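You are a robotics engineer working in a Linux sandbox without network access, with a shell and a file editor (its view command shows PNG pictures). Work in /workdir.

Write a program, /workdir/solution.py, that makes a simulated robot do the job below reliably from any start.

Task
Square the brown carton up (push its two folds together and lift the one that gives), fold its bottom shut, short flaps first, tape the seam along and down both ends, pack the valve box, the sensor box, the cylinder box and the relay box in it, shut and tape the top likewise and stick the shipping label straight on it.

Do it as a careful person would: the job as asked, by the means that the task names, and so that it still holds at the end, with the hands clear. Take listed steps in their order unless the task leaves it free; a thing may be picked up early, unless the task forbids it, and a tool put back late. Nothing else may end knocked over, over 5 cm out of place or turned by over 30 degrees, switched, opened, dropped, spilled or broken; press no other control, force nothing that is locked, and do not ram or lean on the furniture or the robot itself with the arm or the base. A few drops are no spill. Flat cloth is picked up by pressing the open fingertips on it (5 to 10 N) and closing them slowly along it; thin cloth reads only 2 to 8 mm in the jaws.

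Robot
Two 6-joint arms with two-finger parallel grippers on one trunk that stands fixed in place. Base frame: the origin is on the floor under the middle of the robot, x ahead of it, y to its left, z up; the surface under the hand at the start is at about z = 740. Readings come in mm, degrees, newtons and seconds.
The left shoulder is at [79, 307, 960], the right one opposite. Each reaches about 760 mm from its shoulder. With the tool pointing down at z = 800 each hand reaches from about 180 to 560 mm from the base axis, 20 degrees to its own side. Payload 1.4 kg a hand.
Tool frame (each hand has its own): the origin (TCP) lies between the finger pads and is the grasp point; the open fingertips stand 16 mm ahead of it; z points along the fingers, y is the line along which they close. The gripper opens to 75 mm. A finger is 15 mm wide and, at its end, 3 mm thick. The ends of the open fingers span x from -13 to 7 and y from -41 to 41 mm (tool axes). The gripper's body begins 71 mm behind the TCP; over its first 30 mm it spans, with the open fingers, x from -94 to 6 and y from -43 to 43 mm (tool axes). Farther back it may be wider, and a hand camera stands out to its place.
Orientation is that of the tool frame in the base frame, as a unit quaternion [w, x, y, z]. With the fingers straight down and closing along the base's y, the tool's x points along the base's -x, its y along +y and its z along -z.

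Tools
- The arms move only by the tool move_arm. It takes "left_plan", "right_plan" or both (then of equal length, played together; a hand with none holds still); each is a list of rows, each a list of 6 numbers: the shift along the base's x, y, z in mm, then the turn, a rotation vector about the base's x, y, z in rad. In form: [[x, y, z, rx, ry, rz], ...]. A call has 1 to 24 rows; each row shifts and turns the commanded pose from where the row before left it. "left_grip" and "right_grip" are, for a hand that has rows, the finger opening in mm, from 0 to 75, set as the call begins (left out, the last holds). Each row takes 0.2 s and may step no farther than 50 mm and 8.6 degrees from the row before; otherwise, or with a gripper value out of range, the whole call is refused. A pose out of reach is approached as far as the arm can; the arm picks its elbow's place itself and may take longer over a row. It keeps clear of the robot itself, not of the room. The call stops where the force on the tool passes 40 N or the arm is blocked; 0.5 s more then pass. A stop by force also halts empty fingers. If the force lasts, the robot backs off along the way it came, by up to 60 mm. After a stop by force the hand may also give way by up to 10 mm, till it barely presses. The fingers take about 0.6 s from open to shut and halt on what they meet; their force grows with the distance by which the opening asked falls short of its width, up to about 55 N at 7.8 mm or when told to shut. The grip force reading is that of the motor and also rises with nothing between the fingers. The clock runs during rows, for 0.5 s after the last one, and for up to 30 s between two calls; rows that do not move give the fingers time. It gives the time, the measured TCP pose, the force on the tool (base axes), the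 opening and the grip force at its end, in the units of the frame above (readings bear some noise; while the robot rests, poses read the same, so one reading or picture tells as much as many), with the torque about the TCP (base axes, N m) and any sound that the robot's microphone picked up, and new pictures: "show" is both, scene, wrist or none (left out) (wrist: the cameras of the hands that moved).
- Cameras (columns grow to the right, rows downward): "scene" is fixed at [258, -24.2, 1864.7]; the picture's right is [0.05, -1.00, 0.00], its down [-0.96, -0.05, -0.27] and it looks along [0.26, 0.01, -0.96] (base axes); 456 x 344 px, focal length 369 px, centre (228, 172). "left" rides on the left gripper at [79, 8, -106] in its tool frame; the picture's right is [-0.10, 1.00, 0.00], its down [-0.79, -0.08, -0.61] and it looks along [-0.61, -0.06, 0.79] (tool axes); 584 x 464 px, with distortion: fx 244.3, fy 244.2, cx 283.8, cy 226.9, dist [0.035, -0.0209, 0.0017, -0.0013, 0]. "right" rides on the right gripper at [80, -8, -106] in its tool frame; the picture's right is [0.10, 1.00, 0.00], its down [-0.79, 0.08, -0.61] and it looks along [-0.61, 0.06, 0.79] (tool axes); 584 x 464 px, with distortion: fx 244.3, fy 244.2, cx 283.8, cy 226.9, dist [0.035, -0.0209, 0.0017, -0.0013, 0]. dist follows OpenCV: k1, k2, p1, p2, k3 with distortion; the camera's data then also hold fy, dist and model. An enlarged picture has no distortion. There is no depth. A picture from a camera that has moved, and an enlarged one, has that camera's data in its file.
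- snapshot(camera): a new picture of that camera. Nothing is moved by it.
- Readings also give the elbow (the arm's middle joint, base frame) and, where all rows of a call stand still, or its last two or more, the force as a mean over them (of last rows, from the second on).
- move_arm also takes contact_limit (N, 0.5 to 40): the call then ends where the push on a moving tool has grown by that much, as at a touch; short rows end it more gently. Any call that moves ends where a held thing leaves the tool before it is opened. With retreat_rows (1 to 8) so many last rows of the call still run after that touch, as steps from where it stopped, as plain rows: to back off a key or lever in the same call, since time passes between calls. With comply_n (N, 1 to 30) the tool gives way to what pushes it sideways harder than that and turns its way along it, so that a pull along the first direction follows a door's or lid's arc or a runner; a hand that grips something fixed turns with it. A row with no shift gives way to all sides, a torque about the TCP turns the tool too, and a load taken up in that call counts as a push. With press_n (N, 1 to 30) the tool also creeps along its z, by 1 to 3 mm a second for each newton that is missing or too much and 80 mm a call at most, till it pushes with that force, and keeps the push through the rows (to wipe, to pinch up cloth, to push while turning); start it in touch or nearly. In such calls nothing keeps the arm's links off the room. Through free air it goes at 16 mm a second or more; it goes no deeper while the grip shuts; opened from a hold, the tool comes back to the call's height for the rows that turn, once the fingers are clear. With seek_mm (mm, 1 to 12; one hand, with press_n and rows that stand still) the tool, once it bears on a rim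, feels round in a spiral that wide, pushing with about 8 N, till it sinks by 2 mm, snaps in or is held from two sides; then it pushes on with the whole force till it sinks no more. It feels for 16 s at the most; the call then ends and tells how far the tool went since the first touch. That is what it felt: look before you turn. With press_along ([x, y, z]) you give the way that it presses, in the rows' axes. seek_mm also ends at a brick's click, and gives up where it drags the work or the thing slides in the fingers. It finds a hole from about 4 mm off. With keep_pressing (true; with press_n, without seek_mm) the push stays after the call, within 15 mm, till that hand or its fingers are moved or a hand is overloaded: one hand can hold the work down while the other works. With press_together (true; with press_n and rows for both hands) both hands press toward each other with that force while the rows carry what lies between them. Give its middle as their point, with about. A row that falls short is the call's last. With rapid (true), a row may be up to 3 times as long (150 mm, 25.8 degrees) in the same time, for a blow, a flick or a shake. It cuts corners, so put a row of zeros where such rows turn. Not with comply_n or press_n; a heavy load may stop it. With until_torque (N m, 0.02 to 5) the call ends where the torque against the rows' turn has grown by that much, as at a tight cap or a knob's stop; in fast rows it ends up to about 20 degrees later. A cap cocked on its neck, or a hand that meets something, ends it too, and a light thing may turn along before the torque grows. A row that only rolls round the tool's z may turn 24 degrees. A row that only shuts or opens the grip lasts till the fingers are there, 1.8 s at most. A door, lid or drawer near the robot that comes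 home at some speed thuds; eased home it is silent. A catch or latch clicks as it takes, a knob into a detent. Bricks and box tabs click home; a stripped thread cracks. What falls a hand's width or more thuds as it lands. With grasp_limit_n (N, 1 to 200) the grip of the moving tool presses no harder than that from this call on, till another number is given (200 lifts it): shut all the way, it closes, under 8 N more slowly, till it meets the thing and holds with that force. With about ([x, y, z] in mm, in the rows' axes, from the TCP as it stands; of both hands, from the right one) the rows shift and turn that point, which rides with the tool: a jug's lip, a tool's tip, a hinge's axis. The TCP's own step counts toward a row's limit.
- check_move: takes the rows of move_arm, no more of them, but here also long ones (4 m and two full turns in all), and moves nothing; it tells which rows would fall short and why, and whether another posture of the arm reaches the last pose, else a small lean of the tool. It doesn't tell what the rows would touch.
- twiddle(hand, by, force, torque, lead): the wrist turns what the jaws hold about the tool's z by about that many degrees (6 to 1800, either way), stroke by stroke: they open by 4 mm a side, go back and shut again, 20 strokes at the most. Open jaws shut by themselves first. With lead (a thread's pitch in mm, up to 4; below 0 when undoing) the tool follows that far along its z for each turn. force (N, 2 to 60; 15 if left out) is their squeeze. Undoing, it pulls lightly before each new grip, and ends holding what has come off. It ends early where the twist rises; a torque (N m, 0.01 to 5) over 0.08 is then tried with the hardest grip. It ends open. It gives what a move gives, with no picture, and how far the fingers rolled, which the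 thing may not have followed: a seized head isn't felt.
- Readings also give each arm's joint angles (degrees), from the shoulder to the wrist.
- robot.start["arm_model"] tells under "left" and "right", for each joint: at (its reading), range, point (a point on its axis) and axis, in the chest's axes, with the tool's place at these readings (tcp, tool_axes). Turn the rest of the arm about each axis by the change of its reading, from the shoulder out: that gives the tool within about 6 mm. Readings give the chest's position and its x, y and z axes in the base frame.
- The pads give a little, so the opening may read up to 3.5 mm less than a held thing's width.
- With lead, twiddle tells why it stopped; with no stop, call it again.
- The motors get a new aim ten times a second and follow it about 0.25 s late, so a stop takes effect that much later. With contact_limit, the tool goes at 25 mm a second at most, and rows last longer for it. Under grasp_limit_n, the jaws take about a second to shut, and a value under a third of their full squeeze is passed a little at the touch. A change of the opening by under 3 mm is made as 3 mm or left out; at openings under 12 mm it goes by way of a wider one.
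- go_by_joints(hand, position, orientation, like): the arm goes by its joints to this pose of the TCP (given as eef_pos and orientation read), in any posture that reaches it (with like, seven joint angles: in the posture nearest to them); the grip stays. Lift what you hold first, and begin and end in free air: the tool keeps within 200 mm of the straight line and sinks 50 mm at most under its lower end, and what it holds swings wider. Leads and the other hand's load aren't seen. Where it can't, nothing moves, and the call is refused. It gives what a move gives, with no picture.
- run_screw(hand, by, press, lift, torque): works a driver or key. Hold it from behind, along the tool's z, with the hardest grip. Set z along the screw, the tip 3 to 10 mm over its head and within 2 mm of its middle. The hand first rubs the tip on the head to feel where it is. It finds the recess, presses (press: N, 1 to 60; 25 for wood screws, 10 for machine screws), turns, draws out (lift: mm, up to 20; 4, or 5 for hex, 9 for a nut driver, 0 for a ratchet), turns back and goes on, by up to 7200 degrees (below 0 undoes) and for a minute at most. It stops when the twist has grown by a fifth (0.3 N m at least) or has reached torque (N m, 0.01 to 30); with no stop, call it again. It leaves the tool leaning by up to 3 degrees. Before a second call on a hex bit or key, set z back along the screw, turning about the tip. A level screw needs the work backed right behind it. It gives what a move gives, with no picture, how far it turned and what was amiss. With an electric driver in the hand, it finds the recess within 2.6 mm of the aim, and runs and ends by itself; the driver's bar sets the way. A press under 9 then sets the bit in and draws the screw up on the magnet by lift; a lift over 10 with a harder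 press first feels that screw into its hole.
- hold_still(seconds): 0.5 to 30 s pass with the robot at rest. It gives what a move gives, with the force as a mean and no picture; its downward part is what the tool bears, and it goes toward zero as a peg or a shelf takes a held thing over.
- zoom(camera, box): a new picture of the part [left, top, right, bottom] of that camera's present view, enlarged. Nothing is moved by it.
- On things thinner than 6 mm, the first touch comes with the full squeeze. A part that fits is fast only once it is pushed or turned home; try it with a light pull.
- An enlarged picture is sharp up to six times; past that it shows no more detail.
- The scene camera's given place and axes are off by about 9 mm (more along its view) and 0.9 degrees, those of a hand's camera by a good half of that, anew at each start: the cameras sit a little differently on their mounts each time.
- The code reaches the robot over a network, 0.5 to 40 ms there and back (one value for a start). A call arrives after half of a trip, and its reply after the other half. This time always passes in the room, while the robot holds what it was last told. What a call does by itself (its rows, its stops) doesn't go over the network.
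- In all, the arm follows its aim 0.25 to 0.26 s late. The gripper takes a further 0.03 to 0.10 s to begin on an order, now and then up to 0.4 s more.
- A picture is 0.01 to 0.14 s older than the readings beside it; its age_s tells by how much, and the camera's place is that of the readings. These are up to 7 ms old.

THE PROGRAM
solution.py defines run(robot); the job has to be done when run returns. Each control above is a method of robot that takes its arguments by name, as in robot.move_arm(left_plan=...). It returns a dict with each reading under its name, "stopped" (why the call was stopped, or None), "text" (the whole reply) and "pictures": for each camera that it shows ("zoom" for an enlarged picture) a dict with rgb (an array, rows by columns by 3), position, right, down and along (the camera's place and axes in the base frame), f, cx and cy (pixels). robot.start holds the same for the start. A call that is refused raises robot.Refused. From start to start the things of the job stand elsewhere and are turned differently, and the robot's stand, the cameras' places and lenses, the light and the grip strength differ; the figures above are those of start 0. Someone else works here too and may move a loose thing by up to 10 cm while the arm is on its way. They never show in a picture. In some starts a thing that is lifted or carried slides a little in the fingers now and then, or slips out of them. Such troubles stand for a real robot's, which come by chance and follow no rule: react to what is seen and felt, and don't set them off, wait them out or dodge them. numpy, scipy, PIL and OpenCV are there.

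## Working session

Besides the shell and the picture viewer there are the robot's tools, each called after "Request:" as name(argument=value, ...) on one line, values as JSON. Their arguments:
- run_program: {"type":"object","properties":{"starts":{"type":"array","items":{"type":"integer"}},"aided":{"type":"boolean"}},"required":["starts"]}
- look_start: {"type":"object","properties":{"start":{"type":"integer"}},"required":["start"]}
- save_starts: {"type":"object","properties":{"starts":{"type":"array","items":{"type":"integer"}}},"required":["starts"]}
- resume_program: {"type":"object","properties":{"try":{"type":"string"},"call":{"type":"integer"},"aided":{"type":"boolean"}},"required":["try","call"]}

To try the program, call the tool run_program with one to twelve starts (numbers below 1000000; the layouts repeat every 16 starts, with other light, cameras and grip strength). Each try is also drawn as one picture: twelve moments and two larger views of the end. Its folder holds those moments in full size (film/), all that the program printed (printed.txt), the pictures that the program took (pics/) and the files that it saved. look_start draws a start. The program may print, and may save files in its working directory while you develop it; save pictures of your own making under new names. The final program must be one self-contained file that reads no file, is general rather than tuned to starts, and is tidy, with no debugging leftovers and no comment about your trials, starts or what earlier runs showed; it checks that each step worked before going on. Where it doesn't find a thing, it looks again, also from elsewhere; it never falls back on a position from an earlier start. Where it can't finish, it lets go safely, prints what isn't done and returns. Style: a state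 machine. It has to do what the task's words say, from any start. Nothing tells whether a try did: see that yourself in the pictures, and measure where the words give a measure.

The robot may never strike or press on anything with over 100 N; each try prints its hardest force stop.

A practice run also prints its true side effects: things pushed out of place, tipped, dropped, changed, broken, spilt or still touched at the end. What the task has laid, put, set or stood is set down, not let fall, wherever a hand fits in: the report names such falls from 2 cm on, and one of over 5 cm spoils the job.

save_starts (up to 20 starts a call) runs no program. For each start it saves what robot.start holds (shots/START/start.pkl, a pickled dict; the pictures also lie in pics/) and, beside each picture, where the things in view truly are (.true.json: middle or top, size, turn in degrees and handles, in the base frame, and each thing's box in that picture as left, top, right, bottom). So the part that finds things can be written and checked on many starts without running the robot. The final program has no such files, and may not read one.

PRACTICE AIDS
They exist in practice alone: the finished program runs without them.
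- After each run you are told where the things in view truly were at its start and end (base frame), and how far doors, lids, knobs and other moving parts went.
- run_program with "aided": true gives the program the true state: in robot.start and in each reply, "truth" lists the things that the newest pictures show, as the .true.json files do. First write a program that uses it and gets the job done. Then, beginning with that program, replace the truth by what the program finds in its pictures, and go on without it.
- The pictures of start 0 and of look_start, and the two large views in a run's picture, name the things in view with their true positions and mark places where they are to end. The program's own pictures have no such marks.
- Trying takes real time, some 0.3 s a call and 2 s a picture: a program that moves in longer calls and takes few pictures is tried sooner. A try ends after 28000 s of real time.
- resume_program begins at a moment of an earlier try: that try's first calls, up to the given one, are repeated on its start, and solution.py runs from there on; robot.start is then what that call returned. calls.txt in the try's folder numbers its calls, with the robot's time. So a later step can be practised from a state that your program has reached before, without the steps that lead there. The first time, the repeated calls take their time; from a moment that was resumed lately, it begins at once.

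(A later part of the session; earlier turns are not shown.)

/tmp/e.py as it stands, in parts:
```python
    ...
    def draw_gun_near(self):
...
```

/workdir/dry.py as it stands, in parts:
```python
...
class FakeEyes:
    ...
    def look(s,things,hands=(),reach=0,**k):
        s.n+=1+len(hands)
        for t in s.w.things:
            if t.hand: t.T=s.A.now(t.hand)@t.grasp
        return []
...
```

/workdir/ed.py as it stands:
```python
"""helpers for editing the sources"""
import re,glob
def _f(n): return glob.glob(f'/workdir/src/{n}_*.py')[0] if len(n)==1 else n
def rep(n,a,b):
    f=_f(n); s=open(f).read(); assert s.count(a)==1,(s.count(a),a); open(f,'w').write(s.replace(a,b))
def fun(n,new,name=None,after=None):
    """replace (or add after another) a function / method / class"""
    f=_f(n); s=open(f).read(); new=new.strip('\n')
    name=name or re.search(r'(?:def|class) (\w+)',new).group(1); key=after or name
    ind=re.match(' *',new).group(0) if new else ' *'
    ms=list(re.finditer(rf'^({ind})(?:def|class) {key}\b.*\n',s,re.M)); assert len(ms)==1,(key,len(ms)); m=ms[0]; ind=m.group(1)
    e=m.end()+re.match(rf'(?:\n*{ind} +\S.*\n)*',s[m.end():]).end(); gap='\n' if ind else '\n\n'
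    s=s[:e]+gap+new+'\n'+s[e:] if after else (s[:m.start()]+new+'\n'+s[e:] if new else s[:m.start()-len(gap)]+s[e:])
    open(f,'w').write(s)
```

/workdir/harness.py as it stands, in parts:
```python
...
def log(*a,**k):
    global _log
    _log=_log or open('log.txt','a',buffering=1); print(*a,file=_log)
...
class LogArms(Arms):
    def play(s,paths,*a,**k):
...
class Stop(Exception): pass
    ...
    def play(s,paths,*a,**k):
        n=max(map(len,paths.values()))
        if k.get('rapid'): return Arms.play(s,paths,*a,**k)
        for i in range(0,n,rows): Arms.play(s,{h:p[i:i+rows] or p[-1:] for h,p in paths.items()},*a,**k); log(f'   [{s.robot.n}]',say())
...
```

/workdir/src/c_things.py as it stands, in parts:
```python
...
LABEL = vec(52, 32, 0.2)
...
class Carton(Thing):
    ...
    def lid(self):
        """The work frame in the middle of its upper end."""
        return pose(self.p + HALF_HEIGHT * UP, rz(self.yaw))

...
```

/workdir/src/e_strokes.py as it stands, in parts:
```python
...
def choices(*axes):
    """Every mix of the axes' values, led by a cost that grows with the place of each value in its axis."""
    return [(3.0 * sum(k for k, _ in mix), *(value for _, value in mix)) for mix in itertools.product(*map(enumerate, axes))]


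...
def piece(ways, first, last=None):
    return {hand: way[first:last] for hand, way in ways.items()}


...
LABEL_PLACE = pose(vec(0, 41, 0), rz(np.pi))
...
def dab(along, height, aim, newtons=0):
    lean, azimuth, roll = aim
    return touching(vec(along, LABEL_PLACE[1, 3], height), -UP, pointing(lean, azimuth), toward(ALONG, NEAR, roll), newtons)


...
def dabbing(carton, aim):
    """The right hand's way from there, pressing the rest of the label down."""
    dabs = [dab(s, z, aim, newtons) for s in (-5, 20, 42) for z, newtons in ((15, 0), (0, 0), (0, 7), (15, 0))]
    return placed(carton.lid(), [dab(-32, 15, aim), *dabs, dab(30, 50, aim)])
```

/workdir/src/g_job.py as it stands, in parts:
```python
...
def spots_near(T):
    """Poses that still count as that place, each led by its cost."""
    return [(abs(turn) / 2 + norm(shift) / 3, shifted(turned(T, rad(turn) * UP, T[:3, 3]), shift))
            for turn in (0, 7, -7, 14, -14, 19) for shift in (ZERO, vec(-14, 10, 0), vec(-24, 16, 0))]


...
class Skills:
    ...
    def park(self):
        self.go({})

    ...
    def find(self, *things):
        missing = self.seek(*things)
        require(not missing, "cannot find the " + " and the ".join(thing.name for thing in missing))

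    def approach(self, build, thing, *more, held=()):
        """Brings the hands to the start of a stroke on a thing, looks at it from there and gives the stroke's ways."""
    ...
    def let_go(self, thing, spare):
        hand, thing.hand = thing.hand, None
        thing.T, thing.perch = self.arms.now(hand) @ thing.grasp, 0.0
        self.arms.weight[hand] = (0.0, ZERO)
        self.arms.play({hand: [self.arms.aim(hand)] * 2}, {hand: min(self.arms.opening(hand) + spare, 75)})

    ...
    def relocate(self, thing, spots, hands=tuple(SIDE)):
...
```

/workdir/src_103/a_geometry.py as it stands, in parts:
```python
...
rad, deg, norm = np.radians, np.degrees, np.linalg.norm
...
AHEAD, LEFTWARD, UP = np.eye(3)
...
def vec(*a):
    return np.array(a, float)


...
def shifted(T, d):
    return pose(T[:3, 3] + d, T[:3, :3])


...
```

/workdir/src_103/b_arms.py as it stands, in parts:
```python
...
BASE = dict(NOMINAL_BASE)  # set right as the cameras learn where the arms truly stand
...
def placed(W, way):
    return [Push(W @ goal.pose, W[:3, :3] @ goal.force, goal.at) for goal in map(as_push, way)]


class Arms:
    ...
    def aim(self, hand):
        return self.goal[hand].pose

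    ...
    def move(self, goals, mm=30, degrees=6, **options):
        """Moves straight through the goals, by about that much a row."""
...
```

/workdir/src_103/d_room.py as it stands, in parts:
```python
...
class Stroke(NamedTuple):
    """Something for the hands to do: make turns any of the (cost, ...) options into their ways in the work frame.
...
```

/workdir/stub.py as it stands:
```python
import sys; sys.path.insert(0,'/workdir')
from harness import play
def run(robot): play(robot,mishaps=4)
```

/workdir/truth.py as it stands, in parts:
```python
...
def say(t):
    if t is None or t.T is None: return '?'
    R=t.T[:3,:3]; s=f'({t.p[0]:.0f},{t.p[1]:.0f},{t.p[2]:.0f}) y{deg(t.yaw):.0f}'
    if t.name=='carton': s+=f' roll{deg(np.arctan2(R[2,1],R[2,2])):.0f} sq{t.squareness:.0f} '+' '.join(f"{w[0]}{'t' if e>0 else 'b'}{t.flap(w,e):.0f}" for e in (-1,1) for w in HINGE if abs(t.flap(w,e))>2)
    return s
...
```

```bash
cd /workdir && ./py - <<'EOF'
from ed import rep
rep('e','''def dabbing(carton, aim):
    """The right hand's way from there, pressing the rest of the label down."""
    dabs = [dab(s, z, aim, newtons) for s in (-5, 20, 42) for z, newtons in ((15, 0), (0, 0), (0, 7), (15, 0))]
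    return placed(carton.lid(), [dab(-32, 15, aim), *dabs, dab(30, 50, aim)])''','''def dabbing(carton):
    """The right hand presses the rest of the label down."""
    def make(*aim):
        dabs = [dab(s, z, aim, newtons) for s in (-5, 20, 42) for z, newtons in ((15, 0), (0, 0), (0, 7), (15, 0))]
        return {"right": [dab(-32, 40, aim), *dabs, dab(30, 50, aim)]}
    return Stroke("press the label down", carton.lid(), DAB_AIMS, make, {"right": 0}, ignore=("carton",))''')
rep('e','''carton.lid(), choices((25, 35, 15), (-60, -30, -90), (135, 90, 180)), make, {"right": 0}''','''carton.lid(), DAB_AIMS, make, {"right": 0}''')
rep('e','''LABEL_PINCH = vec(15 - LABEL[0], 0, 0)
''','''LABEL_PINCH = vec(15 - LABEL[0], 0, 0)
DAB_AIMS = choices((25, 35, 15), (-60, -30, -90), (135, 90, 180))
''')
rep('g','''        ways = self.approach(labelling, self.carton, label, held=[label])
        arms.move(piece(ways, 1, 5), mm=10)
        self.let_go(label, 12)
        label.T, self.state = self.carton.lid() @ LABEL_PLACE, self.check_label
        arms.move(piece(ways, 5), mm=10)
        self.park()
        arms.move({"right": dabbing(self.carton, self.chosen)}, mm=16)
        return self.check_label
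''','''        ways = self.approach(labelling, self.carton, label, also=[label])
        arms.move(piece(ways, 1, 5), mm=10)
        self.let_go(label, 12)
        label.T, self.state = self.carton.lid() @ LABEL_PLACE, self.press_label
        arms.move(piece(ways, 5), mm=10)
        self.park()
        arms.move({"right": shifted(arms.aim("right"), 40 * UP)}, mm=14)
        return self.press_label

    def press_label(self):
        self.arms.move(piece(self.approach(dabbing, self.carton, also=[self.label]), 1), mm=16)
        return self.check_label
''')
rep('g','def approach(self, build, thing, *more, held=()):','def approach(self, build, thing, *more, also=()):')
rep('g','self.eyes.look([thing, *held], starts)','self.eyes.look([thing, *also], starts)')
rep('g','self.approach(packing, self.carton, box, held=[box])','self.approach(packing, self.carton, box, also=[box])')
EOF
grep -n "held=" src/*.py *.py | grep -v good_ | grep -v solution; ./py dry.py 3 | tail -6; ls runs | tail -30
```

```text
return_gun cpu 0.0 sim 2.5 [58, 62, 130, 45]
peel_label cpu 0.2 sim 8.2 [15, 0, 1]
stick_label cpu 0.2 sim 14.5 [25, -60, 135]
press_label cpu 0.1 sim 6.9 [25, -60, 135]
check_label cpu 0.0 sim 2.8 [25, -60, 135]
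3 f(450,-30,76) o(450,-70,92) s(430,-130,118) t(430,-150,128) p(440,-230,112) pack 2 gun 0/0 sim 600 calls 297 pics 125 cpu 19 check_label
098_start62
098_start63
098_start64
098_start65
098_start66
098_start67
098_start68
098_start69
099_start58
100_start58
100_start59
100_start61
100_start62
101_start59
102_start61
103_start70
103_start71
103_start72
103_start73
103_start74
103_start75
103_start76
103_start77
103_start78
103_start79
103_start80
103_start81
104_start72
104_start75
104_start81
```

```bash
cd /workdir && cat > solution.py <<'EOF'
import sys; sys.path.insert(0,'/workdir')
from harness import *
def then(job):
    for k in range(2):
        log('gun dist',norm(job.gun.p-BASE['right']).round(),say(job.gun))
        try: job.draw_gun_near(); log('chosen',job.chosen)
        except Trouble as e: log('trouble',e); break
    log('gun dist',norm(job.gun.p-BASE['right']).round(),say(job.gun))
    try:
        for k in range(3):
            if job.gun.at_home: break
            job.relocate(job.gun, spots_near(job.gun.home), ["right"]); job.find(job.gun)
    except Trouble as e: log('trouble',e)
def run(robot): play(robot,mishaps=4,until='slide',then=then)
EOF
```

```text
(no output)
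```

Request:
run_program(starts=[80,74,68,71], aided=true)

```text
start 80: the program crashed; ended at 20 s after 13 calls; force stops 0; side effects: none; picture: runs/105_start80/film.png
truly, at the start (base frame, mm): brown carton middle [520.0, -255.0, 742.0], turned -90.0 degrees; valve box middle [570.0, -93.0, 758.0], turned -175.0 degrees; brown carton inside top [475.0, -255.0, 818.0], turned -90.0 degrees; sensor box middle [627.0, 161.0, 754.0], turned 123.0 degrees; cylinder box middle [505.0, 33.0, 756.0], turned 67.0 degrees; relay box middle [389.0, 53.0, 757.0], turned -84.0 degrees; shipping label middle [665.0, -40.0, 815.0], turned -90.0 degrees; brown carton left bottom flap middle [435.0, -220.0, 748.0], turned to 0.0 degrees (shut 90.0, open 0.0); brown carton front bottom flap middle [431.0, -255.0, 742.0], turned to 0.0 degrees (shut 90.0, open 0.0); brown carton back bottom flap middle [431.0, -405.0, 751.0], turned to 0.0 degrees (shut 90.0, open 0.0); brown carton left wall middle [520.0, -220.0, 748.0], turned to 2.0 degrees (shut 90.0, open 0.0); brown carton back wall middle [520.0, -405.0, 751.0], turned to 178.0 degrees (shut 90.0, open 0.0); brown carton left top flap middle [605.0, -220.0, 748.0], turned to 0.0 degrees (shut 90.0, open 0.0); brown carton front top flap middle [609.0, -255.0, 742.0], turned to 0.0 degrees (shut 90.0, open 0.0); brown carton back top flap middle [609.0, -405.0, 751.0], turned to 0.0 degrees (shut 90.0, open 0.0)
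truly, at the end (base frame, mm): brown carton middle [520.0, -255.0, 742.0], turned -90.0 degrees; valve box middle [570.0, -93.0, 758.0], turned -175.0 degrees; brown carton inside top [475.0, -255.0, 818.0], turned -90.0 degrees; sensor box middle [627.0, 161.0, 754.0], turned 123.0 degrees; cylinder box middle [505.0, 33.0, 756.0], turned 67.0 degrees; relay box middle [389.0, 53.0, 757.0], turned -84.0 degrees; shipping label middle [665.0, -40.0, 815.0], turned -90.0 degrees; red tape gun middle [528.0, -624.0, 769.0], turned 5.0 degrees; brown carton right bottom flap middle [435.0, -440.0, 744.0], turned to -0.0 degrees (shut 90.0, open 0.0); brown carton right wall middle [520.0, -440.0, 744.0], turned to 2.0 degrees (shut 90.0, open 0.0); brown carton back bottom flap middle [431.0, -405.0, 751.0], turned to 0.0 degrees (shut 90.0, open 0.0); brown carton back wall middle [520.0, -405.0, 751.0], turned to 178.0 degrees (shut 90.0, open 0.0); brown carton back top flap middle [609.0, -405.0, 751.0], turned to 0.0 degrees (shut 90.0, open 0.0); brown carton front bottom flap middle [431.0, -255.0, 742.0], turned to 0.0 degrees (shut 90.0, open 0.0); brown carton front top flap middle [609.0, -255.0, 742.0], turned to 0.0 degrees (shut 90.0, open 0.0); brown carton left bottom flap middle [435.0, -220.0, 748.0], turned to 0.0 degrees (shut 90.0, open 0.0)
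truly, parts that move: brown carton left bottom flap turns from 90 (shut) to 0 (open) degrees: 0 at the start, 0 to 0 on the way, 0 at the end; brown carton front bottom flap turns from 90 (shut) to 0 (open) degrees: 0 at the start, 0 to 0 on the way, 0 at the end; brown carton back bottom flap turns from 90 (shut) to 0 (open) degrees: 0 at the start, 0 to 0 on the way, 0 at the end; brown carton left wall turns from 90 (shut) to 0 (open) degrees: 2 at the start, 2 to 2 on the way, 2 at the end; brown carton back wall turns from 90 (shut) to 0 (open) degrees: 178 at the start, 178 to 178 on the way, 178 at the end; brown carton left top flap turns from 90 (shut) to 0 (open) degrees: 0 at the start, 0 to 0 on the way, 0 at the end; brown carton front top flap turns from 90 (shut) to 0 (open) degrees: 0 at the start, 0 to 0 on the way, 0 at the end; brown carton back top flap turns from 90 (shut) to 0 (open) degrees: 0 at the start, 0 to 0 on the way, 0 at the end
Traceback (most recent call last):
  File "/workdir/harness.py", line 128, in play
    job.run()
    ~~~~~~~^^
  File "/workdir/src/g_job.py", line 228, in run
    self.state = self.state()
                 ~~~~~~~~~~^^
  File "/workdir/harness.py", line 114, in g
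    if until in((name,s.end),name) or sum(s.mishaps.values())-m0>=mishaps: raise Stop
                                                                           ^^^^^^^^^^
harness.Stop

During handling of the above exception, another exception occurred:

Traceback (most recent call last):
  File "solution.py", line 14, in run
    def run(robot): play(robot,mishaps=4,until='slide',then=then)
                    ~~~~^^^^^^^^^^^^^^^^^^^^^^^^^^^^^^^^^^^^^^^^^
  File "/workdir/harness.py", line 130, in play
    if then: then(job)
             ~~~~^^^^^
  File "solution.py", line 12, in then
    job.relocate(job.gun, spots_near(job.gun.home), ["right"]); job.find(job.gun)
                          ~~~~~~~~~~^^^^^^^^^^^^^^
  File "/workdir/src/g_job.py", line 19, in spots_near
    return [(abs(turn) / 2 + norm(shift) / 3, shifted(turned(T, rad(turn) * UP, T[:3, 3]), shift))
                                                                                ~^^^^^^^
TypeError: 'NoneType' object is not subscriptable

start 74: the program crashed; ended at 20 s after 13 calls; force stops 0; side effects: none; picture: runs/105_start74/film.png
truly, at the start (base frame, mm): brown carton middle [560.0, -212.0, 742.0], turned -106.0 degrees; valve box middle [432.0, 139.0, 758.0], turned -137.0 degrees; brown carton inside top [517.0, -200.0, 818.0], turned -106.0 degrees; sensor box middle [579.0, 6.0, 754.0], turned 105.0 degrees; cylinder box middle [382.0, -46.0, 756.0], turned -121.0 degrees; relay box middle [477.0, 41.0, 757.0], turned 133.0 degrees; shipping label middle [712.0, -17.0, 815.0], turned -110.0 degrees; brown carton front bottom flap middle [474.0, -187.0, 742.0], turned to 0.0 degrees (shut 90.0, open 0.0); brown carton back bottom flap middle [432.0, -331.0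, 751.0], turned to 0.0 degrees (shut 90.0, open 0.0); brown carton left bottom flap middle [488.0, -155.0, 748.0], turned to 0.0 degrees (shut 90.0, open 0.0); brown carton back wall middle [518.0, -356.0, 751.0], turned to 178.0 degrees (shut 90.0, open 0.0); brown carton left wall middle [569.0, -179.0, 748.0], turned to 2.0 degrees (shut 90.0, open 0.0); brown carton front top flap middle [645.0, -237.0, 742.0], turned to 0.0 degrees (shut 90.0, open 0.0); brown carton left top flap middle [651.0, -202.0, 748.0], turned to 0.0 degrees (shut 90.0, open 0.0); brown carton back top flap middle [603.0, -381.0, 751.0], turned to 0.0 degrees (shut 90.0, open 0.0)
truly, at the end (base frame, mm): brown carton middle [560.0, -212.0, 742.0], turned -106.0 degrees; valve box middle [432.0, 139.0, 758.0], turned -137.0 degrees; brown carton inside top [517.0, -200.0, 818.0], turned -106.0 degrees; sensor box middle [579.0, 6.0, 754.0], turned 105.0 degrees; cylinder box middle [382.0, -46.0, 756.0], turned -121.0 degrees; relay box middle [477.0, 41.0, 757.0], turned 133.0 degrees; shipping label middle [712.0, -17.0, 815.0], turned -110.0 degrees; red tape gun middle [529.0, -626.0, 769.0], turned 5.0 degrees; brown carton right wall middle [508.0, -390.0, 744.0], turned to 2.0 degrees (shut 90.0, open 0.0); brown carton back wall middle [518.0, -356.0, 751.0], turned to 178.0 degrees (shut 90.0, open 0.0); brown carton back top flap middle [603.0, -381.0, 751.0], turned to 0.0 degrees (shut 90.0, open 0.0); brown carton back bottom flap middle [432.0, -331.0, 751.0], turned to 0.0 degrees (shut 90.0, open 0.0); brown carton front top flap middle [645.0, -237.0, 742.0], turned to 0.0 degrees (shut 90.0, open 0.0)
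truly, parts that move: brown carton front bottom flap turns from 90 (shut) to 0 (open) degrees: 0 at the start, 0 to 0 on the way, 0 at the end; brown carton back bottom flap turns from 90 (shut) to 0 (open) degrees: 0 at the start, 0 to 0 on the way, 0 at the end; brown carton left bottom flap turns from 90 (shut) to 0 (open) degrees: 0 at the start, 0 to 0 on the way, 0 at the end; brown carton back wall turns from 90 (shut) to 0 (open) degrees: 178 at the start, 178 to 178 on the way, 178 at the end; brown carton left wall turns from 90 (shut) to 0 (open) degrees: 2 at the start, 2 to 2 on the way, 2 at the end; brown carton front top flap turns from 90 (shut) to 0 (open) degrees: 0 at the start, 0 to 0 on the way, 0 at the end; brown carton left top flap turns from 90 (shut) to 0 (open) degrees: 0 at the start, 0 to 0 on the way, 0 at the end; brown carton back top flap turns from 90 (shut) to 0 (open) degrees: 0 at the start, 0 to 0 on the way, 0 at the end
Traceback (most recent call last):
  File "/workdir/harness.py", line 128, in play
    job.run()
    ~~~~~~~^^
  File "/workdir/src/g_job.py", line 228, in run
    self.state = self.state()
                 ~~~~~~~~~~^^
  File "/workdir/harness.py", line 114, in g
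    if until in((name,s.end),name) or sum(s.mishaps.values())-m0>=mishaps: raise Stop
                                                                           ^^^^^^^^^^
harness.Stop

During handling of the above exception, another exception occurred:

Traceback (most recent call last):
  File "solution.py", line 14, in run
    def run(robot): play(robot,mishaps=4,until='slide',then=then)
                    ~~~~^^^^^^^^^^^^^^^^^^^^^^^^^^^^^^^^^^^^^^^^^
  File "/workdir/harness.py", line 130, in play
    if then: then(job)
             ~~~~^^^^^
  File "solution.py", line 12, in then
    job.relocate(job.gun, spots_near(job.gun.home), ["right"]); job.find(job.gun)
                          ~~~~~~~~~~^^^^^^^^^^^^^^
  File "/workdir/src/g_job.py", line 19, in spots_near
    return [(abs(turn) / 2 + norm(shift) / 3, shifted(turned(T, rad(turn) * UP, T[:3, 3]), shift))
                                                                                ~^^^^^^^
TypeError: 'NoneType' object is not subscriptable

start 68: the program ran to its end; ended at 58 s after 41 calls; force stops 0; side effects: none; picture: runs/105_start68/film.png
truly, at the start (base frame, mm): brown carton middle [497.0, -312.0, 742.0], turned -100.0 degrees; valve box middle [637.0, 125.0, 758.0], turned -9.0 degrees; brown carton inside top [453.0, -304.0, 818.0], turned -100.0 degrees; sensor box middle [434.0, -104.0, 754.0], turned 175.0 degrees; cylinder box middle [419.0, 43.0, 756.0], turned 44.0 degrees; relay box middle [402.0, 166.0, 757.0], turned -60.0 degrees; shipping label middle [535.0, -37.0, 815.0], turned -102.0 degrees; brown carton left bottom flap middle [419.0, -263.0, 748.0], turned to 0.0 degrees (shut 90.0, open 0.0); brown carton front bottom flap middle [409.0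, -297.0, 742.0], turned to 0.0 degrees (shut 90.0, open 0.0); brown carton left wall middle [503.0, -278.0, 748.0], turned to 2.0 degrees (shut 90.0, open 0.0); brown carton back bottom flap middle [383.0, -444.0, 751.0], turned to 0.0 degrees (shut 90.0, open 0.0); brown carton left top flap middle [586.0, -293.0, 748.0], turned to 0.0 degrees (shut 90.0, open 0.0); brown carton back wall middle [470.0, -460.0, 751.0], turned to 178.0 degrees (shut 90.0, open 0.0); label feeder middle [565.0, -43.0, 777.0], turned -102.0 degrees; brown carton front top flap middle [584.0, -328.0, 742.0], turned to 0.0 degrees (shut 90.0, open 0.0); brown carton back top flap middle [557.0, -476.0, 751.0], turned to 0.0 degrees (shut 90.0, open 0.0)
truly, at the end (base frame, mm): brown carton middle [495.0, -310.0, 742.0], turned -99.0 degrees; valve box middle [637.0, 125.0, 758.0], turned -9.0 degrees; brown carton inside top [451.0, -303.0, 818.0], turned -99.0 degrees; sensor box middle [434.0, -104.0, 754.0], turned 175.0 degrees; cylinder box middle [419.0, 43.0, 756.0], turned 44.0 degrees; relay box middle [402.0, 166.0, 757.0], turned -60.0 degrees; shipping label middle [535.0, -37.0, 815.0], turned -102.0 degrees; brown carton right bottom flap middle [381.0, -479.0, 744.0], turned to -0.0 degrees (shut 90.0, open 0.0)
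truly, parts that move: brown carton left bottom flap turns from 90 (shut) to 0 (open) degrees: 0 at the start, 0 to 0 on the way, 0 at the end; brown carton front bottom flap turns from 90 (shut) to 0 (open) degrees: 0 at the start, 0 to 0 on the way, 0 at the end; brown carton left wall turns from 90 (shut) to 0 (open) degrees: 2 at the start, 2 to 2 on the way, 2 at the end; brown carton back bottom flap turns from 90 (shut) to 0 (open) degrees: 0 at the start, 0 to 0 on the way, 0 at the end; brown carton left top flap turns from 90 (shut) to 0 (open) degrees: 0 at the start, 0 to 0 on the way, 0 at the end; brown carton back wall turns from 90 (shut) to 0 (open) degrees: 178 at the start, 178 to 178 on the way, 178 at the end; brown carton front top flap turns from 90 (shut) to 0 (open) degrees: 0 at the start, 0 to 0 on the way, 0 at the end; brown carton back top flap turns from 90 (shut) to 0 (open) degrees: 0 at the start, 0 to 0 on the way, 0 at the end

start 71: the program ran to its end; ended at 58 s after 45 calls; force stops 0; side effects: none; picture: runs/105_start71/film.png
truly, at the start (base frame, mm): brown carton middle [547.0, -290.0, 742.0], turned -105.0 degrees; valve box middle [527.0, 158.0, 758.0], turned -95.0 degrees; brown carton inside top [504.0, -278.0, 818.0], turned -105.0 degrees; sensor box middle [637.0, -102.0, 754.0], turned 167.0 degrees; cylinder box middle [498.0, 29.0, 756.0], turned 55.0 degrees; relay box middle [664.0, 148.0, 757.0], turned 91.0 degrees; shipping label middle [740.0, -58.0, 815.0], turned -75.0 degrees; brown carton left bottom flap middle [474.0, -234.0, 748.0], turned to 0.0 degrees (shut 90.0, open 0.0); brown carton front bottom flap middle [461.0, -266.0, 742.0], turned to 0.0 degrees (shut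 90.0, open 0.0); brown carton back bottom flap middle [421.0, -411.0, 751.0], turned to 0.0 degrees (shut 90.0, open 0.0); brown carton left wall middle [556.0, -256.0, 748.0], turned to 2.0 degrees (shut 90.0, open 0.0); brown carton back wall middle [507.0, -434.0, 751.0], turned to 178.0 degrees (shut 90.0, open 0.0); brown carton right wall middle [497.0, -469.0, 744.0], turned to 2.0 degrees (shut 90.0, open 0.0); brown carton left top flap middle [638.0, -279.0, 748.0], turned to 0.0 degrees (shut 90.0, open 0.0); brown carton front top flap middle [632.0, -314.0, 742.0], turned to 0.0 degrees (shut 90.0, open 0.0); brown carton back top flap middle [592.0, -458.0, 751.0], turned to 0.0 degrees (shut 90.0, open 0.0)
truly, at the end (base frame, mm): brown carton middle [547.0, -290.0, 742.0], turned -105.0 degrees; valve box middle [527.0, 158.0, 758.0], turned -95.0 degrees; brown carton inside top [504.0, -278.0, 818.0], turned -105.0 degrees; sensor box middle [637.0, -102.0, 754.0], turned 167.0 degrees; cylinder box middle [498.0, 29.0, 756.0], turned 55.0 degrees; relay box middle [664.0, 148.0, 757.0], turned 91.0 degrees; shipping label middle [740.0, -58.0, 815.0], turned -75.0 degrees; brown carton right bottom flap middle [416.0, -446.0, 744.0], turned to -0.0 degrees (shut 90.0, open 0.0); brown carton back bottom flap middle [421.0, -411.0, 751.0], turned to 0.0 degrees (shut 90.0, open 0.0); brown carton right wall middle [497.0, -469.0, 744.0], turned to 2.0 degrees (shut 90.0, open 0.0)
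truly, parts that move: brown carton left bottom flap turns from 90 (shut) to 0 (open) degrees: 0 at the start, 0 to 0 on the way, 0 at the end; brown carton front bottom flap turns from 90 (shut) to 0 (open) degrees: 0 at the start, 0 to 0 on the way, 0 at the end; brown carton back bottom flap turns from 90 (shut) to 0 (open) degrees: 0 at the start, 0 to 0 on the way, 0 at the end; brown carton left wall turns from 90 (shut) to 0 (open) degrees: 2 at the start, 2 to 2 on the way, 2 at the end; brown carton back wall turns from 90 (shut) to 0 (open) degrees: 178 at the start, 178 to 178 on the way, 178 at the end; brown carton right wall turns from 90 (shut) to 0 (open) degrees: 2 at the start, 2 to 2 on the way, 2 at the end; brown carton left top flap turns from 90 (shut) to 0 (open) degrees: 0 at the start, 0 to 0 on the way, 0 at the end; brown carton front top flap turns from 90 (shut) to 0 (open) degrees: 0 at the start, 0 to 0 on the way, 0 at the end
```

```bash
cd /workdir && for s in 68 71; do cut -c1-230 runs/105_start$s/log.txt; done; head -20 runs/105_start80/log.txt | cut -c1-250 | grep -a "gun dist\|trouble"
```

```text
== [0] survey t0 wall0 pics0
   [1] park t3 L lag[ 2.  0. -1.] F[ 0. -0.  0.] g75.0 R lag[2. 1. 0.] F[ 0.  0. -0.] g75.0  
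      search board 0.90 (708,-290,740) y90
      search carton 0.73 (492,-370,746) y80 roll90 sq2 
      search feeder 0.66 (572,-26,777) y-10
      search valve box 0.72 (648,146,758) y170
      search sensor box 0.58 (450,-94,754) y0
      search cylinder box 0.75 (426,56,756) y50
      search relay box 0.68 (414,182,757) y110
   [3] look  cpu4.2 carton (489,-381,746) y80 roll90 sq2  err ? 586/586; feeder (569,-38,777) y-12 err ? 227/239; valve box (641,132,758) y171 err [ 4.   6.8 -0. ] [0.  0.1 0.3] 76/76; sensor box (438,-100,754) y-3 err [ 4.4  3.7 
      search board 1.00 (694,-297,740) y90
      search tape gun 0.52 (580,-690,769) y6
   [5] look  cpu0.8 tape gun (577,-692,769) y10 err ? 168/169;
== [5] slide t3 wall20 pics4
gun dist 679.0 (577,-692,769) y10
   [6] approach t14 R lag[-0.  1. -3.] F[ 0. -0. -0.] g56.1  | (483,-386,746) y80 roll90 sq2 
      refuted feeder 0/12
      search feeder 0.00 None
   [9] look r cpu0.7 tape gun (575,-692,769) y10 err [6.4 3.6 0.2] [-0.  -0.1  0.1] 190/201;
   [10] draw_gun_near t17 R lag[ 2. -2. -0.] F[ 0. -0. -1.] g56.1  
   [11] grip t19 R lag[ 0.  1. -2.] F[ 0. -0. -1.] g35.5  
   [12] draw_gun_near t21 R lag[-5.  5. -4.] F[-1.  2.  2.] g35.3  
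   [13] grip t22 R lag[-4.  4. -3.] F[-1.  1.  2.] g56.3  
   [14] draw_gun_near t24 R lag[ 3. -1.  3.] F[-0.  1.  2.] g56.3  
   [15] park t26 R lag[ 0. -0.  0.] F[0. 0. 2.] g56.3  | ?
   [16] look  cpu0.3 tape gun (530,-659,769) y4 err ? 181/187;
chosen [35, -85, -1]
gun dist 624.0 (530,-659,769) y4
   [17] approach t29 R lag[ 2.  2. -1.] F[-0.  1.  1.] g56.3  | (483,-386,746) y80 roll90 sq2 
   [20] look r cpu0.5 tape gun (530,-658,769) y3 err [ 6.1  4.6 -0. ] [-0.1 -0.1  0.1] 186/199;
   [21] draw_gun_near t32 R lag[ 2. -0.  1.] F[-0.  1.  2.] g56.3  
   [22] grip t34 R lag[-0.  2. -1.] F[-1.  1.  2.] g31.9  
   [23] draw_gun_near t36 R lag[-10.   9.  -7.] F[-2.  2.  3.] g30.2  | (483,-384,746) y81 roll90 sq2 
   [24] grip t37 R lag[-4.  5. -2.] F[-2.  2.  3.] g56.3  
   [25] draw_gun_near t38 R lag[1. 0. 2.] F[-1.  1.  3.] g56.3  
   [26] park t41 R lag[-4.  3. -1.] F[-1. -0. -4.] g56.3  
   [27] look  cpu0.2 tape gun (490,-635,769) y-6 err ? 169/177;
chosen [28, -85, -1]
gun dist 581.0 (490,-635,769) y-6
   [28] approach t43 R lag[-1.  0.  0.] F[ 0. -0. -0.] g56.3  
   [31] look r cpu0.6 tape gun (490,-635,769) y-6 err [ 4.8  5.2 -0. ] [ 0.  -0.1  0.5] 197/226;
   [32] take t46 R lag[ 2. -1.  1.] F[0. 0. 0.] g56.3  
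   [33] grip t48 R lag[ 2. -0.  2.] F[-0.  0.  0.] g21.8  
   [34] take t49 R lag[-1.  1.  1.] F[-0.  0.  1.] g21.8  roller goal[-291. -190.   16.] true[-296. -188.   12.] 
   [35] set_down t50 R lag[1. 0. 0.] F[ 0.  0. -0.] g21.8  roller goal[-315. -260.   16.] true[-321. -254.   16.] 
   [36] set_down t52 R lag[ 3. -0. -1.] F[ 1. -0. -6.] g21.8  roller goal[-315. -260.  -31.] true[-321. -253.  -30.] 
   [37] set_down t52 R lag[1. 1. 0.] F[-0.  0. -4.] g21.8  roller goal[-316. -256.  -31.] true[-321. -253.  -29.] 
   [38] let_go t54 R lag[ 1.  1. -0.] F[-0.  0. -0.] g41.8  
   [39] set_down t55 R lag[ 0. -0.  3.] F[-0. -0.  0.] g41.8  
   [40] park t58 R lag[-1. -1.  1.] F[-0. -0.  1.] g41.8  
   [41] look  cpu0.3 tape gun (549,-676,769) y-4 err ? 164/167;
== [41] end t58 wall55 pics13
== [0] survey t0 wall0 pics0
   [1] park t3 L lag[0. 1. 1.] F[-0.  0. -1.] g75.0 R lag[-1.  0. -1.] F[-1. -0. -5.] g75.0  | (527,-362,746) y74 roll90 sq2 
      search board 0.86 (834,-514,740) y94
      search carton 0.71 (540,-382,746) y75 roll90 sq2 
      search feeder 0.67 (780,-90,777) y6
      search valve box 0.58 (546,128,758) y90
      search sensor box 0.66 (654,-136,754) y170
      search cylinder box 0.80 (516,-10,756) y50
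      search relay box 0.62 (678,110,757) y90
   [3] look  cpu4.0 carton (526,-372,746) y74 roll90 sq2  err [-0.6 -9.8  0. ] [ 0.2 -0.1 -0.6] 612/612; feeder (776,-64,778) y13 err ? 178/236; valve box (532,147,758) y84 err [  5.3 -10.9  -0.3] [ 0.1 -0.1 -1.1] 128/133; sensor 
      search board 0.80 (820,-493,740) y94
      search tape gun 0.08 None
   [5] look  cpu0.7 tape gun ? MISSING 0/0;
   [6] seek t10 R lag[-2. -0. -0.] F[-0. -0.  1.] g75.0  
      search tape gun 0.58 (620,-706,769) y6
   [9] look r cpu1.7 tape gun (619,-704,769) y10 err [ 0.2 -8.1 -0.1] [-0.1  0.  -0.4] 174/178;
== [9] slide t11 wall22 pics6
gun dist 715.0 (619,-704,769) y10
   [10] approach t15 R lag[ 0.  1. -5.] F[ 0. -0. -0.] g56.0  
   [13] look r cpu0.4 tape gun (619,-705,769) y10 err [-0.3 -8.8  0.3] [ 0.1 -0.2 -0. ] 126/137;
   [14] draw_gun_near t18 R lag[-1. -0. -1.] F[ 0. -0. -0.] g56.0  
   [15] grip t20 R lag[-1.  0. -1.] F[ 0. -0. -0.] g37.2  
   [16] draw_gun_near t22 R lag[-5.  4. -3.] F[-2.  2.  2.] g37.0  
   [17] grip t23 R lag[-4.  3. -2.] F[-1.  1.  1.] g56.0  
   [18] draw_gun_near t24 R lag[ 2. -3.  5.] F[ 0. -0. -0.] g56.0  
   [19] park t26 R lag[0. 0. 0.] F[0. 0. 0.] g56.0  | (527,-363,746) y74 roll90 sq2 
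   [20] look  cpu0.3 tape gun (571,-670,769) y7 err ? 37/37;
chosen [42, -85, -1]
gun dist 660.0 (571,-670,769) y7
   [21] approach t29 R lag[ 2.  2. -0.] F[-0.  1.  1.] g56.0  | (527,-362,746) y74 roll90 sq2 
   [24] look r cpu0.6 tape gun (571,-670,769) y5 err [-1.1 -7.9 -0. ] [-0.  -0.1  0.1] 139/147;
   [25] draw_gun_near t32 R lag[ 2.  1. -2.] F[-0.  1.  1.] g56.0  
   [26] grip t35 R lag[-0.  3. -3.] F[-0.  1.  1.] g31.8  
   [27] draw_gun_near t37 R lag[-11.  10. -10.] F[-2.  2.  1.] g29.0  
   [28] grip t38 R lag[-7.  7. -7.] F[-1.  1.  1.] g56.0  
   [29] draw_gun_near t39 R lag[ 1. -1.  4.] F[-0.  0.  1.] g56.0  
   [30] park t41 R lag[-3.  2. -1.] F[-1. -0. -5.] g56.0  | (527,-363,746) y74 roll90 sq2 
   [31] look  cpu0.2 tape gun (529,-644,769) y1 err ? 36/36;
chosen [28, -85, -1]
gun dist 613.0 (529,-644,769) y1
   [32] approach t43 R lag[-0.  1.  1.] F[-0.  0.  0.] g56.0  | (527,-362,746) y74 roll90 sq2 
   [35] look r cpu0.6 tape gun (529,-643,769) y-2 err [-1.3 -7.3  0.2] [-0.  -0.1  0.2] 142/158;
   [36] take t46 R lag[ 1. -0.  2.] F[ 1. -0. -1.] g56.0  
   [37] grip t47 R lag[1. 0. 2.] F[ 0. -0. -0.] g21.8  
   [38] take t49 R lag[-2.  1.  2.] F[-0. -0. -0.] g21.8  roller goal[-278. -225.   15.] true[-276. -225.   12.] 
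   [39] set_down t50 R lag[-0.  0.  0.] F[ 0. -0.  1.] g21.8  roller goal[-310. -300.   16.] true[-309. -299.   15.] | (527,-362,746) y75 roll90 sq2 
   [40] set_down t52 R lag[2. 1. 1.] F[-0.  0. -4.] g21.8  roller goal[-310. -300.  -31.] true[-310. -298.  -31.] 
   [41] set_down t52 R lag[-1. -1. -0.] F[-0. -0. -4.] g21.8  roller goal[-312. -298.  -33.] true[-310. -298.  -30.] 
   [42] let_go t54 R lag[ 0.  1. -1.] F[ 0. -0. -1.] g41.8  
   [43] set_down t55 R lag[ 0. -1.  9.] F[-1.  0.  2.] g41.8  
   [44] park t58 R lag[-0. -2.  2.] F[-0. -0.  1.] g41.8  | (527,-363,746) y74 roll90 sq2 
   [45] look  cpu0.3 tape gun (593,-689,769) y-4 err ? 20/20;
== [45] end t58 wall57 pics15
gun dist 640.0 (569,-644,769) y11
```

```bash
cd /workdir && cp stub.py solution.py
```

```text
(no output)
```

Request:
run_program(starts=[72,75,80,76], aided=true)

```text
start 72: the program ran to its end; ended at 957 s after 642 calls; force stops 0; side effects: none; picture: runs/106_start72/film.png
truly, at the start (base frame, mm): brown carton middle [520.0, -205.0, 742.0], turned -90.0 degrees; valve box middle [675.0, 183.0, 758.0], turned -8.0 degrees; brown carton inside top [475.0, -205.0, 818.0], turned -90.0 degrees; sensor box middle [573.0, -12.0, 754.0], turned -66.0 degrees; cylinder box middle [459.0, 126.0, 756.0], turned 84.0 degrees; relay box middle [384.0, -9.0, 757.0], turned -151.0 degrees; shipping label middle [665.0, 10.0, 815.0], turned -90.0 degrees; brown carton front bottom flap middle [431.0, -205.0, 742.0], turned to 0.0 degrees (shut 90.0, open 0.0); brown carton left bottom flap middle [435.0, -170.0, 748.0], turned to 0.0 degrees (shut 90.0, open 0.0); brown carton back bottom flap middle [431.0, -355.0, 751.0], turned to 0.0 degrees (shut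 90.0, open 0.0); brown carton left wall middle [520.0, -170.0, 748.0], turned to 2.0 degrees (shut 90.0, open 0.0); brown carton back wall middle [520.0, -355.0, 751.0], turned to 178.0 degrees (shut 90.0, open 0.0); brown carton left top flap middle [605.0, -170.0, 748.0], turned to 0.0 degrees (shut 90.0, open 0.0); brown carton front top flap middle [609.0, -205.0, 742.0], turned to 0.0 degrees (shut 90.0, open 0.0); brown carton back top flap middle [609.0, -355.0, 751.0], turned to 0.0 degrees (shut 90.0, open 0.0)
truly, at the end (base frame, mm): brown carton middle [509.0, -101.0, 792.0], turned -48.0 degrees; shipping label middle [426.0, -180.0, 845.0], turned -141.0 degrees
truly, parts that move: brown carton front bottom flap turns from 90 (shut) to 0 (open) degrees: 0 at the start, -1 to 90.5 on the way, 90.1 at the end; brown carton left bottom flap turns from 90 (shut) to 0 (open) degrees: 0 at the start, 0 to 172 on the way, 89.7 at the end; brown carton back bottom flap turns from 90 (shut) to 0 (open) degrees: 0 at the start, -10.4 to 90.6 on the way, 90 at the end; brown carton left wall turns from 90 (shut) to 0 (open) degrees: 2 at the start, 2 to 135 on the way, 87.4 at the end; brown carton back wall turns from 90 (shut) to 0 (open) degrees: 178 at the start, 45 to 178 on the way, 92.6 at the end; brown carton left top flap turns from 90 (shut) to 0 (open) degrees: 0 at the start, 0 to 172 on the way, 99.1 at the end; brown carton front top flap turns from 90 (shut) to 0 (open) degrees: 0 at the start, -0.6 to 90.6 on the way, 90.5 at the end; brown carton back top flap turns from 90 (shut) to 0 (open) degrees: 0 at the start, -0.8 to 90.6 on the way, 90.4 at the end
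fetch_gun: the arm was stopped (stopped in row 4 (right hand): the held thing left the tool; the commanded pose is now the measured one)
pack: the arm was stopped (stopped in row 3 (left hand): the held thing left the tool; the commanded pose is now the measured one)
pack: the arm was stopped (stopped in row 1 (left hand): the held thing left the tool; the commanded pose is now the measured one)
all done

start 75: the program ran to its end; ended at 1001 s after 655 calls; force stops 0; side effects: none; picture: runs/106_start75/film.png
truly, at the start (base frame, mm): valve box middle [247.0, -40.0, 758.0], turned -88.0 degrees; brown carton inside top [387.0, -114.0, 818.0], turned -95.0 degrees; sensor box middle [334.0, 163.0, 754.0], turned -155.0 degrees; cylinder box middle [325.0, 285.0, 756.0], turned -54.0 degrees; relay box middle [586.0, 254.0, 757.0], turned -60.0 degrees; shipping label middle [450.0, 108.0, 815.0], turned -115.0 degrees; brown carton left bottom flap middle [350.0, -75.0, 748.0], turned to 0.0 degrees (shut 90.0, open 0.0); brown carton front bottom flap middle [343.0, -109.0, 742.0], turned to 0.0 degrees (shut 90.0, open 0.0); brown carton left wall middle [435.0, -83.0, 748.0], turned to 2.0 degrees (shut 90.0, open 0.0); brown carton back bottom flap middle [329.0, -259.0, 751.0], turned to 0.0 degrees (shut 90.0, open 0.0); brown carton back wall middle [417.0, -267.0, 751.0], turned to 178.0 degrees (shut 90.0, open 0.0); brown carton left top flap middle [519.0, -91.0, 748.0], turned to 0.0 degrees (shut 90.0, open 0.0); brown carton front top flap middle [520.0, -126.0, 742.0], turned to 0.0 degrees (shut 90.0, open 0.0); label feeder middle [478.0, 95.0, 777.0], turned -115.0 degrees; brown carton back top flap middle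 [505.0, -276.0, 751.0], turned to 0.0 degrees (shut 90.0, open 0.0); red scrap tray middle [420.0, 800.0, 752.0], turned -90.0 degrees
truly, at the end (base frame, mm): brown carton middle [499.0, -106.0, 792.0], turned -53.0 degrees; shipping label middle [450.0, 108.0, 815.0], turned -115.0 degrees; brown carton right wall middle [507.0, -244.0, 792.0], turned to 87.5 degrees (shut 90.0, open 0.0); brown carton left wall middle [372.0, -66.0, 792.0], turned to 87.5 degrees (shut 90.0, open 0.0); brown carton right top flap middle [483.0, -215.0, 832.0], turned to 101.4 degrees (shut 90.0, open 0.0); brown carton right bottom flap middle [483.0, -215.0, 745.0], turned to 89.7 degrees (shut 90.0, open 0.0); brown carton left bottom flap middle [396.0, -95.0, 745.0], turned to 89.7 degrees (shut 90.0, open 0.0); brown carton left top flap middle [396.0, -95.0, 833.0], turned to 99.7 degrees (shut 90.0, open 0.0); brown carton back top flap middle [411.0, -181.0, 843.0], turned to 90.5 degrees (shut 90.0, open 0.0); brown carton back bottom flap middle [411.0, -181.0, 742.0], turned to 90.0 degrees (shut 90.0, open 0.0); brown carton front top flap middle [468.0, -129.0, 843.0], turned to 90.5 degrees (shut 90.0, open 0.0); brown carton back wall middle [380.0, -204.0, 792.0], turned to 92.6 degrees (shut 90.0, open 0.0); brown carton front bottom flap middle [468.0, -129.0, 742.0], turned to 90.0 degrees (shut 90.0, open 0.0); label feeder middle [478.0, 95.0, 777.0], turned -115.0 degrees; leaflet middle [702.0, -190.0, 873.0], turned -85.0 degrees; red tape gun middle [583.0, -656.0, 789.0], turned 29.0 degrees
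truly, parts that move: brown carton left bottom flap turns from 90 (shut) to 0 (open) degrees: 0 at the start, 0 to 172 on the way, 89.7 at the end; brown carton front bottom flap turns from 90 (shut) to 0 (open) degrees: 0 at the start, -1.1 to 90.5 on the way, 90 at the end; brown carton left wall turns from 90 (shut) to 0 (open) degrees: 2 at the start, 2 to 135 on the way, 87.5 at the end; brown carton back bottom flap turns from 90 (shut) to 0 (open) degrees: 0 at the start, -9.6 to 90.6 on the way, 90 at the end; brown carton back wall turns from 90 (shut) to 0 (open) degrees: 178 at the start, 45 to 178 on the way, 92.6 at the end; brown carton left top flap turns from 90 (shut) to 0 (open) degrees: 0 at the start, 0 to 172 on the way, 99.7 at the end; brown carton front top flap turns from 90 (shut) to 0 (open) degrees: 0 at the start, -0.3 to 90.6 on the way, 90.5 at the end; brown carton back top flap turns from 90 (shut) to 0 (open) degrees: 0 at the start, 0 to 90.6 on the way, 90.5 at the end
check_tape: the arm was stopped (stopped in row 13 (right hand): the held thing left the tool; the commanded pose is now the measured one)
return_gun: cannot find the tape gun
return_gun: cannot find the tape gun
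return_gun: cannot find the tape gun

start 80: the program ran to its end; ended at 789 s after 553 calls; force stops 0; side effects: none; picture: runs/106_start80/film.png
truly, at the start (base frame, mm): brown carton middle [520.0, -255.0, 742.0], turned -90.0 degrees; valve box middle [570.0, -93.0, 758.0], turned -175.0 degrees; brown carton inside top [475.0, -255.0, 818.0], turned -90.0 degrees; sensor box middle [627.0, 161.0, 754.0], turned 123.0 degrees; cylinder box middle [505.0, 33.0, 756.0], turned 67.0 degrees; relay box middle [389.0, 53.0, 757.0], turned -84.0 degrees; shipping label middle [665.0, -40.0, 815.0], turned -90.0 degrees; brown carton left bottom flap middle [435.0, -220.0, 748.0], turned to 0.0 degrees (shut 90.0, open 0.0); brown carton front bottom flap middle [431.0, -255.0, 742.0], turned to 0.0 degrees (shut 90.0, open 0.0); brown carton back bottom flap middle [431.0, -405.0, 751.0], turned to 0.0 degrees (shut 90.0, open 0.0); brown carton left wall middle [520.0, -220.0, 748.0], turned to 2.0 degrees (shut 90.0, open 0.0); brown carton back wall middle [520.0, -405.0, 751.0], turned to 178.0 degrees (shut 90.0, open 0.0); brown carton left top flap middle [605.0, -220.0, 748.0], turned to 0.0 degrees (shut 90.0, open 0.0); brown carton front top flap middle [609.0, -255.0, 742.0], turned to 0.0 degrees (shut 90.0, open 0.0); brown carton back top flap middle [609.0, -405.0, 751.0], turned to 0.0 degrees (shut 90.0, open 0.0)
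truly, at the end (base frame, mm): brown carton middle [507.0, -106.0, 792.0], turned -51.0 degrees; shipping label middle [418.0, -181.0, 845.0], turned -141.0 degrees
truly, parts that move: brown carton left bottom flap turns from 90 (shut) to 0 (open) degrees: 0 at the start, 0 to 172 on the way, 89.7 at the end; brown carton front bottom flap turns from 90 (shut) to 0 (open) degrees: 0 at the start, -2.5 to 90.5 on the way, 90 at the end; brown carton back bottom flap turns from 90 (shut) to 0 (open) degrees: 0 at the start, -9.7 to 90.7 on the way, 90 at the end; brown carton left wall turns from 90 (shut) to 0 (open) degrees: 2 at the start, 2 to 132.3 on the way, 87.4 at the end; brown carton back wall turns from 90 (shut) to 0 (open) degrees: 178 at the start, 47.7 to 178 on the way, 92.6 at the end; brown carton left top flap turns from 90 (shut) to 0 (open) degrees: 0 at the start, 0 to 172 on the way, 99.3 at the end; brown carton front top flap turns from 90 (shut) to 0 (open) degrees: 0 at the start, -1.1 to 90.6 on the way, 90.5 at the end; brown carton back top flap turns from 90 (shut) to 0 (open) degrees: 0 at the start, -0.5 to 90.6 on the way, 90.5 at the end
all done

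start 76: the program ran to its end; ended at 755 s after 548 calls; force stops 0; side effects: none; picture: runs/106_start76/film.png
truly, at the start (base frame, mm): valve box middle [367.0, -83.0, 758.0], turned 2.0 degrees; brown carton inside top [493.0, -249.0, 818.0], turned -103.0 degrees; sensor box middle [655.0, 177.0, 754.0], turned -132.0 degrees; cylinder box middle [367.0, 45.0, 756.0], turned 129.0 degrees; relay box middle [461.0, 177.0, 757.0], turned 39.0 degrees; shipping label middle [497.0, -13.0, 815.0], turned -59.0 degrees; brown carton left bottom flap middle [462.0, -206.0, 748.0], turned to 0.0 degrees (shut 90.0, open 0.0); brown carton front bottom flap middle [450.0, -239.0, 742.0], turned to 0.0 degrees (shut 90.0, open 0.0); brown carton left wall middle [545.0, -225.0, 748.0], turned to 2.0 degrees (shut 90.0, open 0.0); brown carton back bottom flap middle [415.0, -385.0, 751.0], turned to 0.0 degrees (shut 90.0, open 0.0); brown carton back wall middle [502.0, -405.0, 751.0], turned to 178.0 degrees (shut 90.0, open 0.0); label feeder middle [524.0, 3.0, 777.0], turned -59.0 degrees; brown carton left top flap middle [627.0, -245.0, 748.0], turned to 0.0 degrees (shut 90.0, open 0.0); brown carton front top flap middle [623.0, -280.0, 742.0], turned to 0.0 degrees (shut 90.0, open 0.0); brown carton back top flap middle [588.0, -426.0, 751.0], turned to 0.0 degrees (shut 90.0, open 0.0); red scrap tray middle [520.0, 700.0, 752.0], turned -90.0 degrees
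truly, at the end (base frame, mm): brown carton middle [499.0, -205.0, 793.0], turned -63.0 degrees; sensor box middle [475.0, -218.0, 761.0], turned -61.0 degrees; cylinder box middle [441.0, -255.0, 763.0], turned 117.0 degrees; relay box middle [469.0, -226.0, 792.0], turned -63.0 degrees; shipping label middle [497.0, -13.0, 815.0], turned -59.0 degrees; brown carton right wall middle [483.0, -343.0, 792.0], turned to 87.4 degrees (shut 90.0, open 0.0); brown carton left wall middle [381.0, -144.0, 792.0], turned to 87.4 degrees (shut 90.0, open 0.0); brown carton right bottom flap middle [465.0, -310.0, 745.0], turned to 89.7 degrees (shut 90.0, open 0.0); brown carton right top flap middle [465.0, -311.0, 850.0], turned to 74.1 degrees (shut 90.0, open 0.0); brown carton left bottom flap middle [400.0, -177.0, 745.0], turned to 89.7 degrees (shut 90.0, open 0.0); brown carton left top flap middle [400.0, -177.0, 833.0], turned to 99.5 degrees (shut 90.0, open 0.0); brown carton front bottom flap middle [465.0, -223.0, 742.0], turned to 89.9 degrees (shut 90.0, open 0.0); brown carton back bottom flap middle [400.0, -264.0, 742.0], turned to 89.9 degrees (shut 90.0, open 0.0); brown carton back wall middle [365.0, -281.0, 792.0], turned to 92.6 degrees (shut 90.0, open 0.0); brown carton front top flap middle [499.0, -205.0, 881.0], turned to -0.5 degrees (shut 90.0, open 0.0); brown carton back top flap middle [366.0, -281.0, 881.0], turned to 0.3 degrees (shut 90.0, open 0.0)
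truly, parts that move: brown carton left bottom flap turns from 90 (shut) to 0 (open) degrees: 0 at the start, 0 to 172 on the way, 89.7 at the end; brown carton front bottom flap turns from 90 (shut) to 0 (open) degrees: 0 at the start, 0 to 90.6 on the way, 89.9 at the end; brown carton left wall turns from 90 (shut) to 0 (open) degrees: 2 at the start, 2 to 135 on the way, 87.4 at the end; brown carton back bottom flap turns from 90 (shut) to 0 (open) degrees: 0 at the start, -10.7 to 90.5 on the way, 89.9 at the end; brown carton back wall turns from 90 (shut) to 0 (open) degrees: 178 at the start, 45 to 178 on the way, 92.6 at the end; brown carton left top flap turns from 90 (shut) to 0 (open) degrees: 0 at the start, 0 to 172 on the way, 99.5 at the end; brown carton front top flap turns from 90 (shut) to 0 (open) degrees: 0 at the start, -0.6 to 1.7 on the way, -0.5 at the end; brown carton back top flap turns from 90 (shut) to 0 (open) degrees: 0 at the start, -0.4 to 5.1 on the way, 0.3 at the end
crease: the arm was stopped (out of reach)
crease: the left flap was not pinched flat
crease: the left flap was not pinched flat
crease: the right flap was not pinched flat
```

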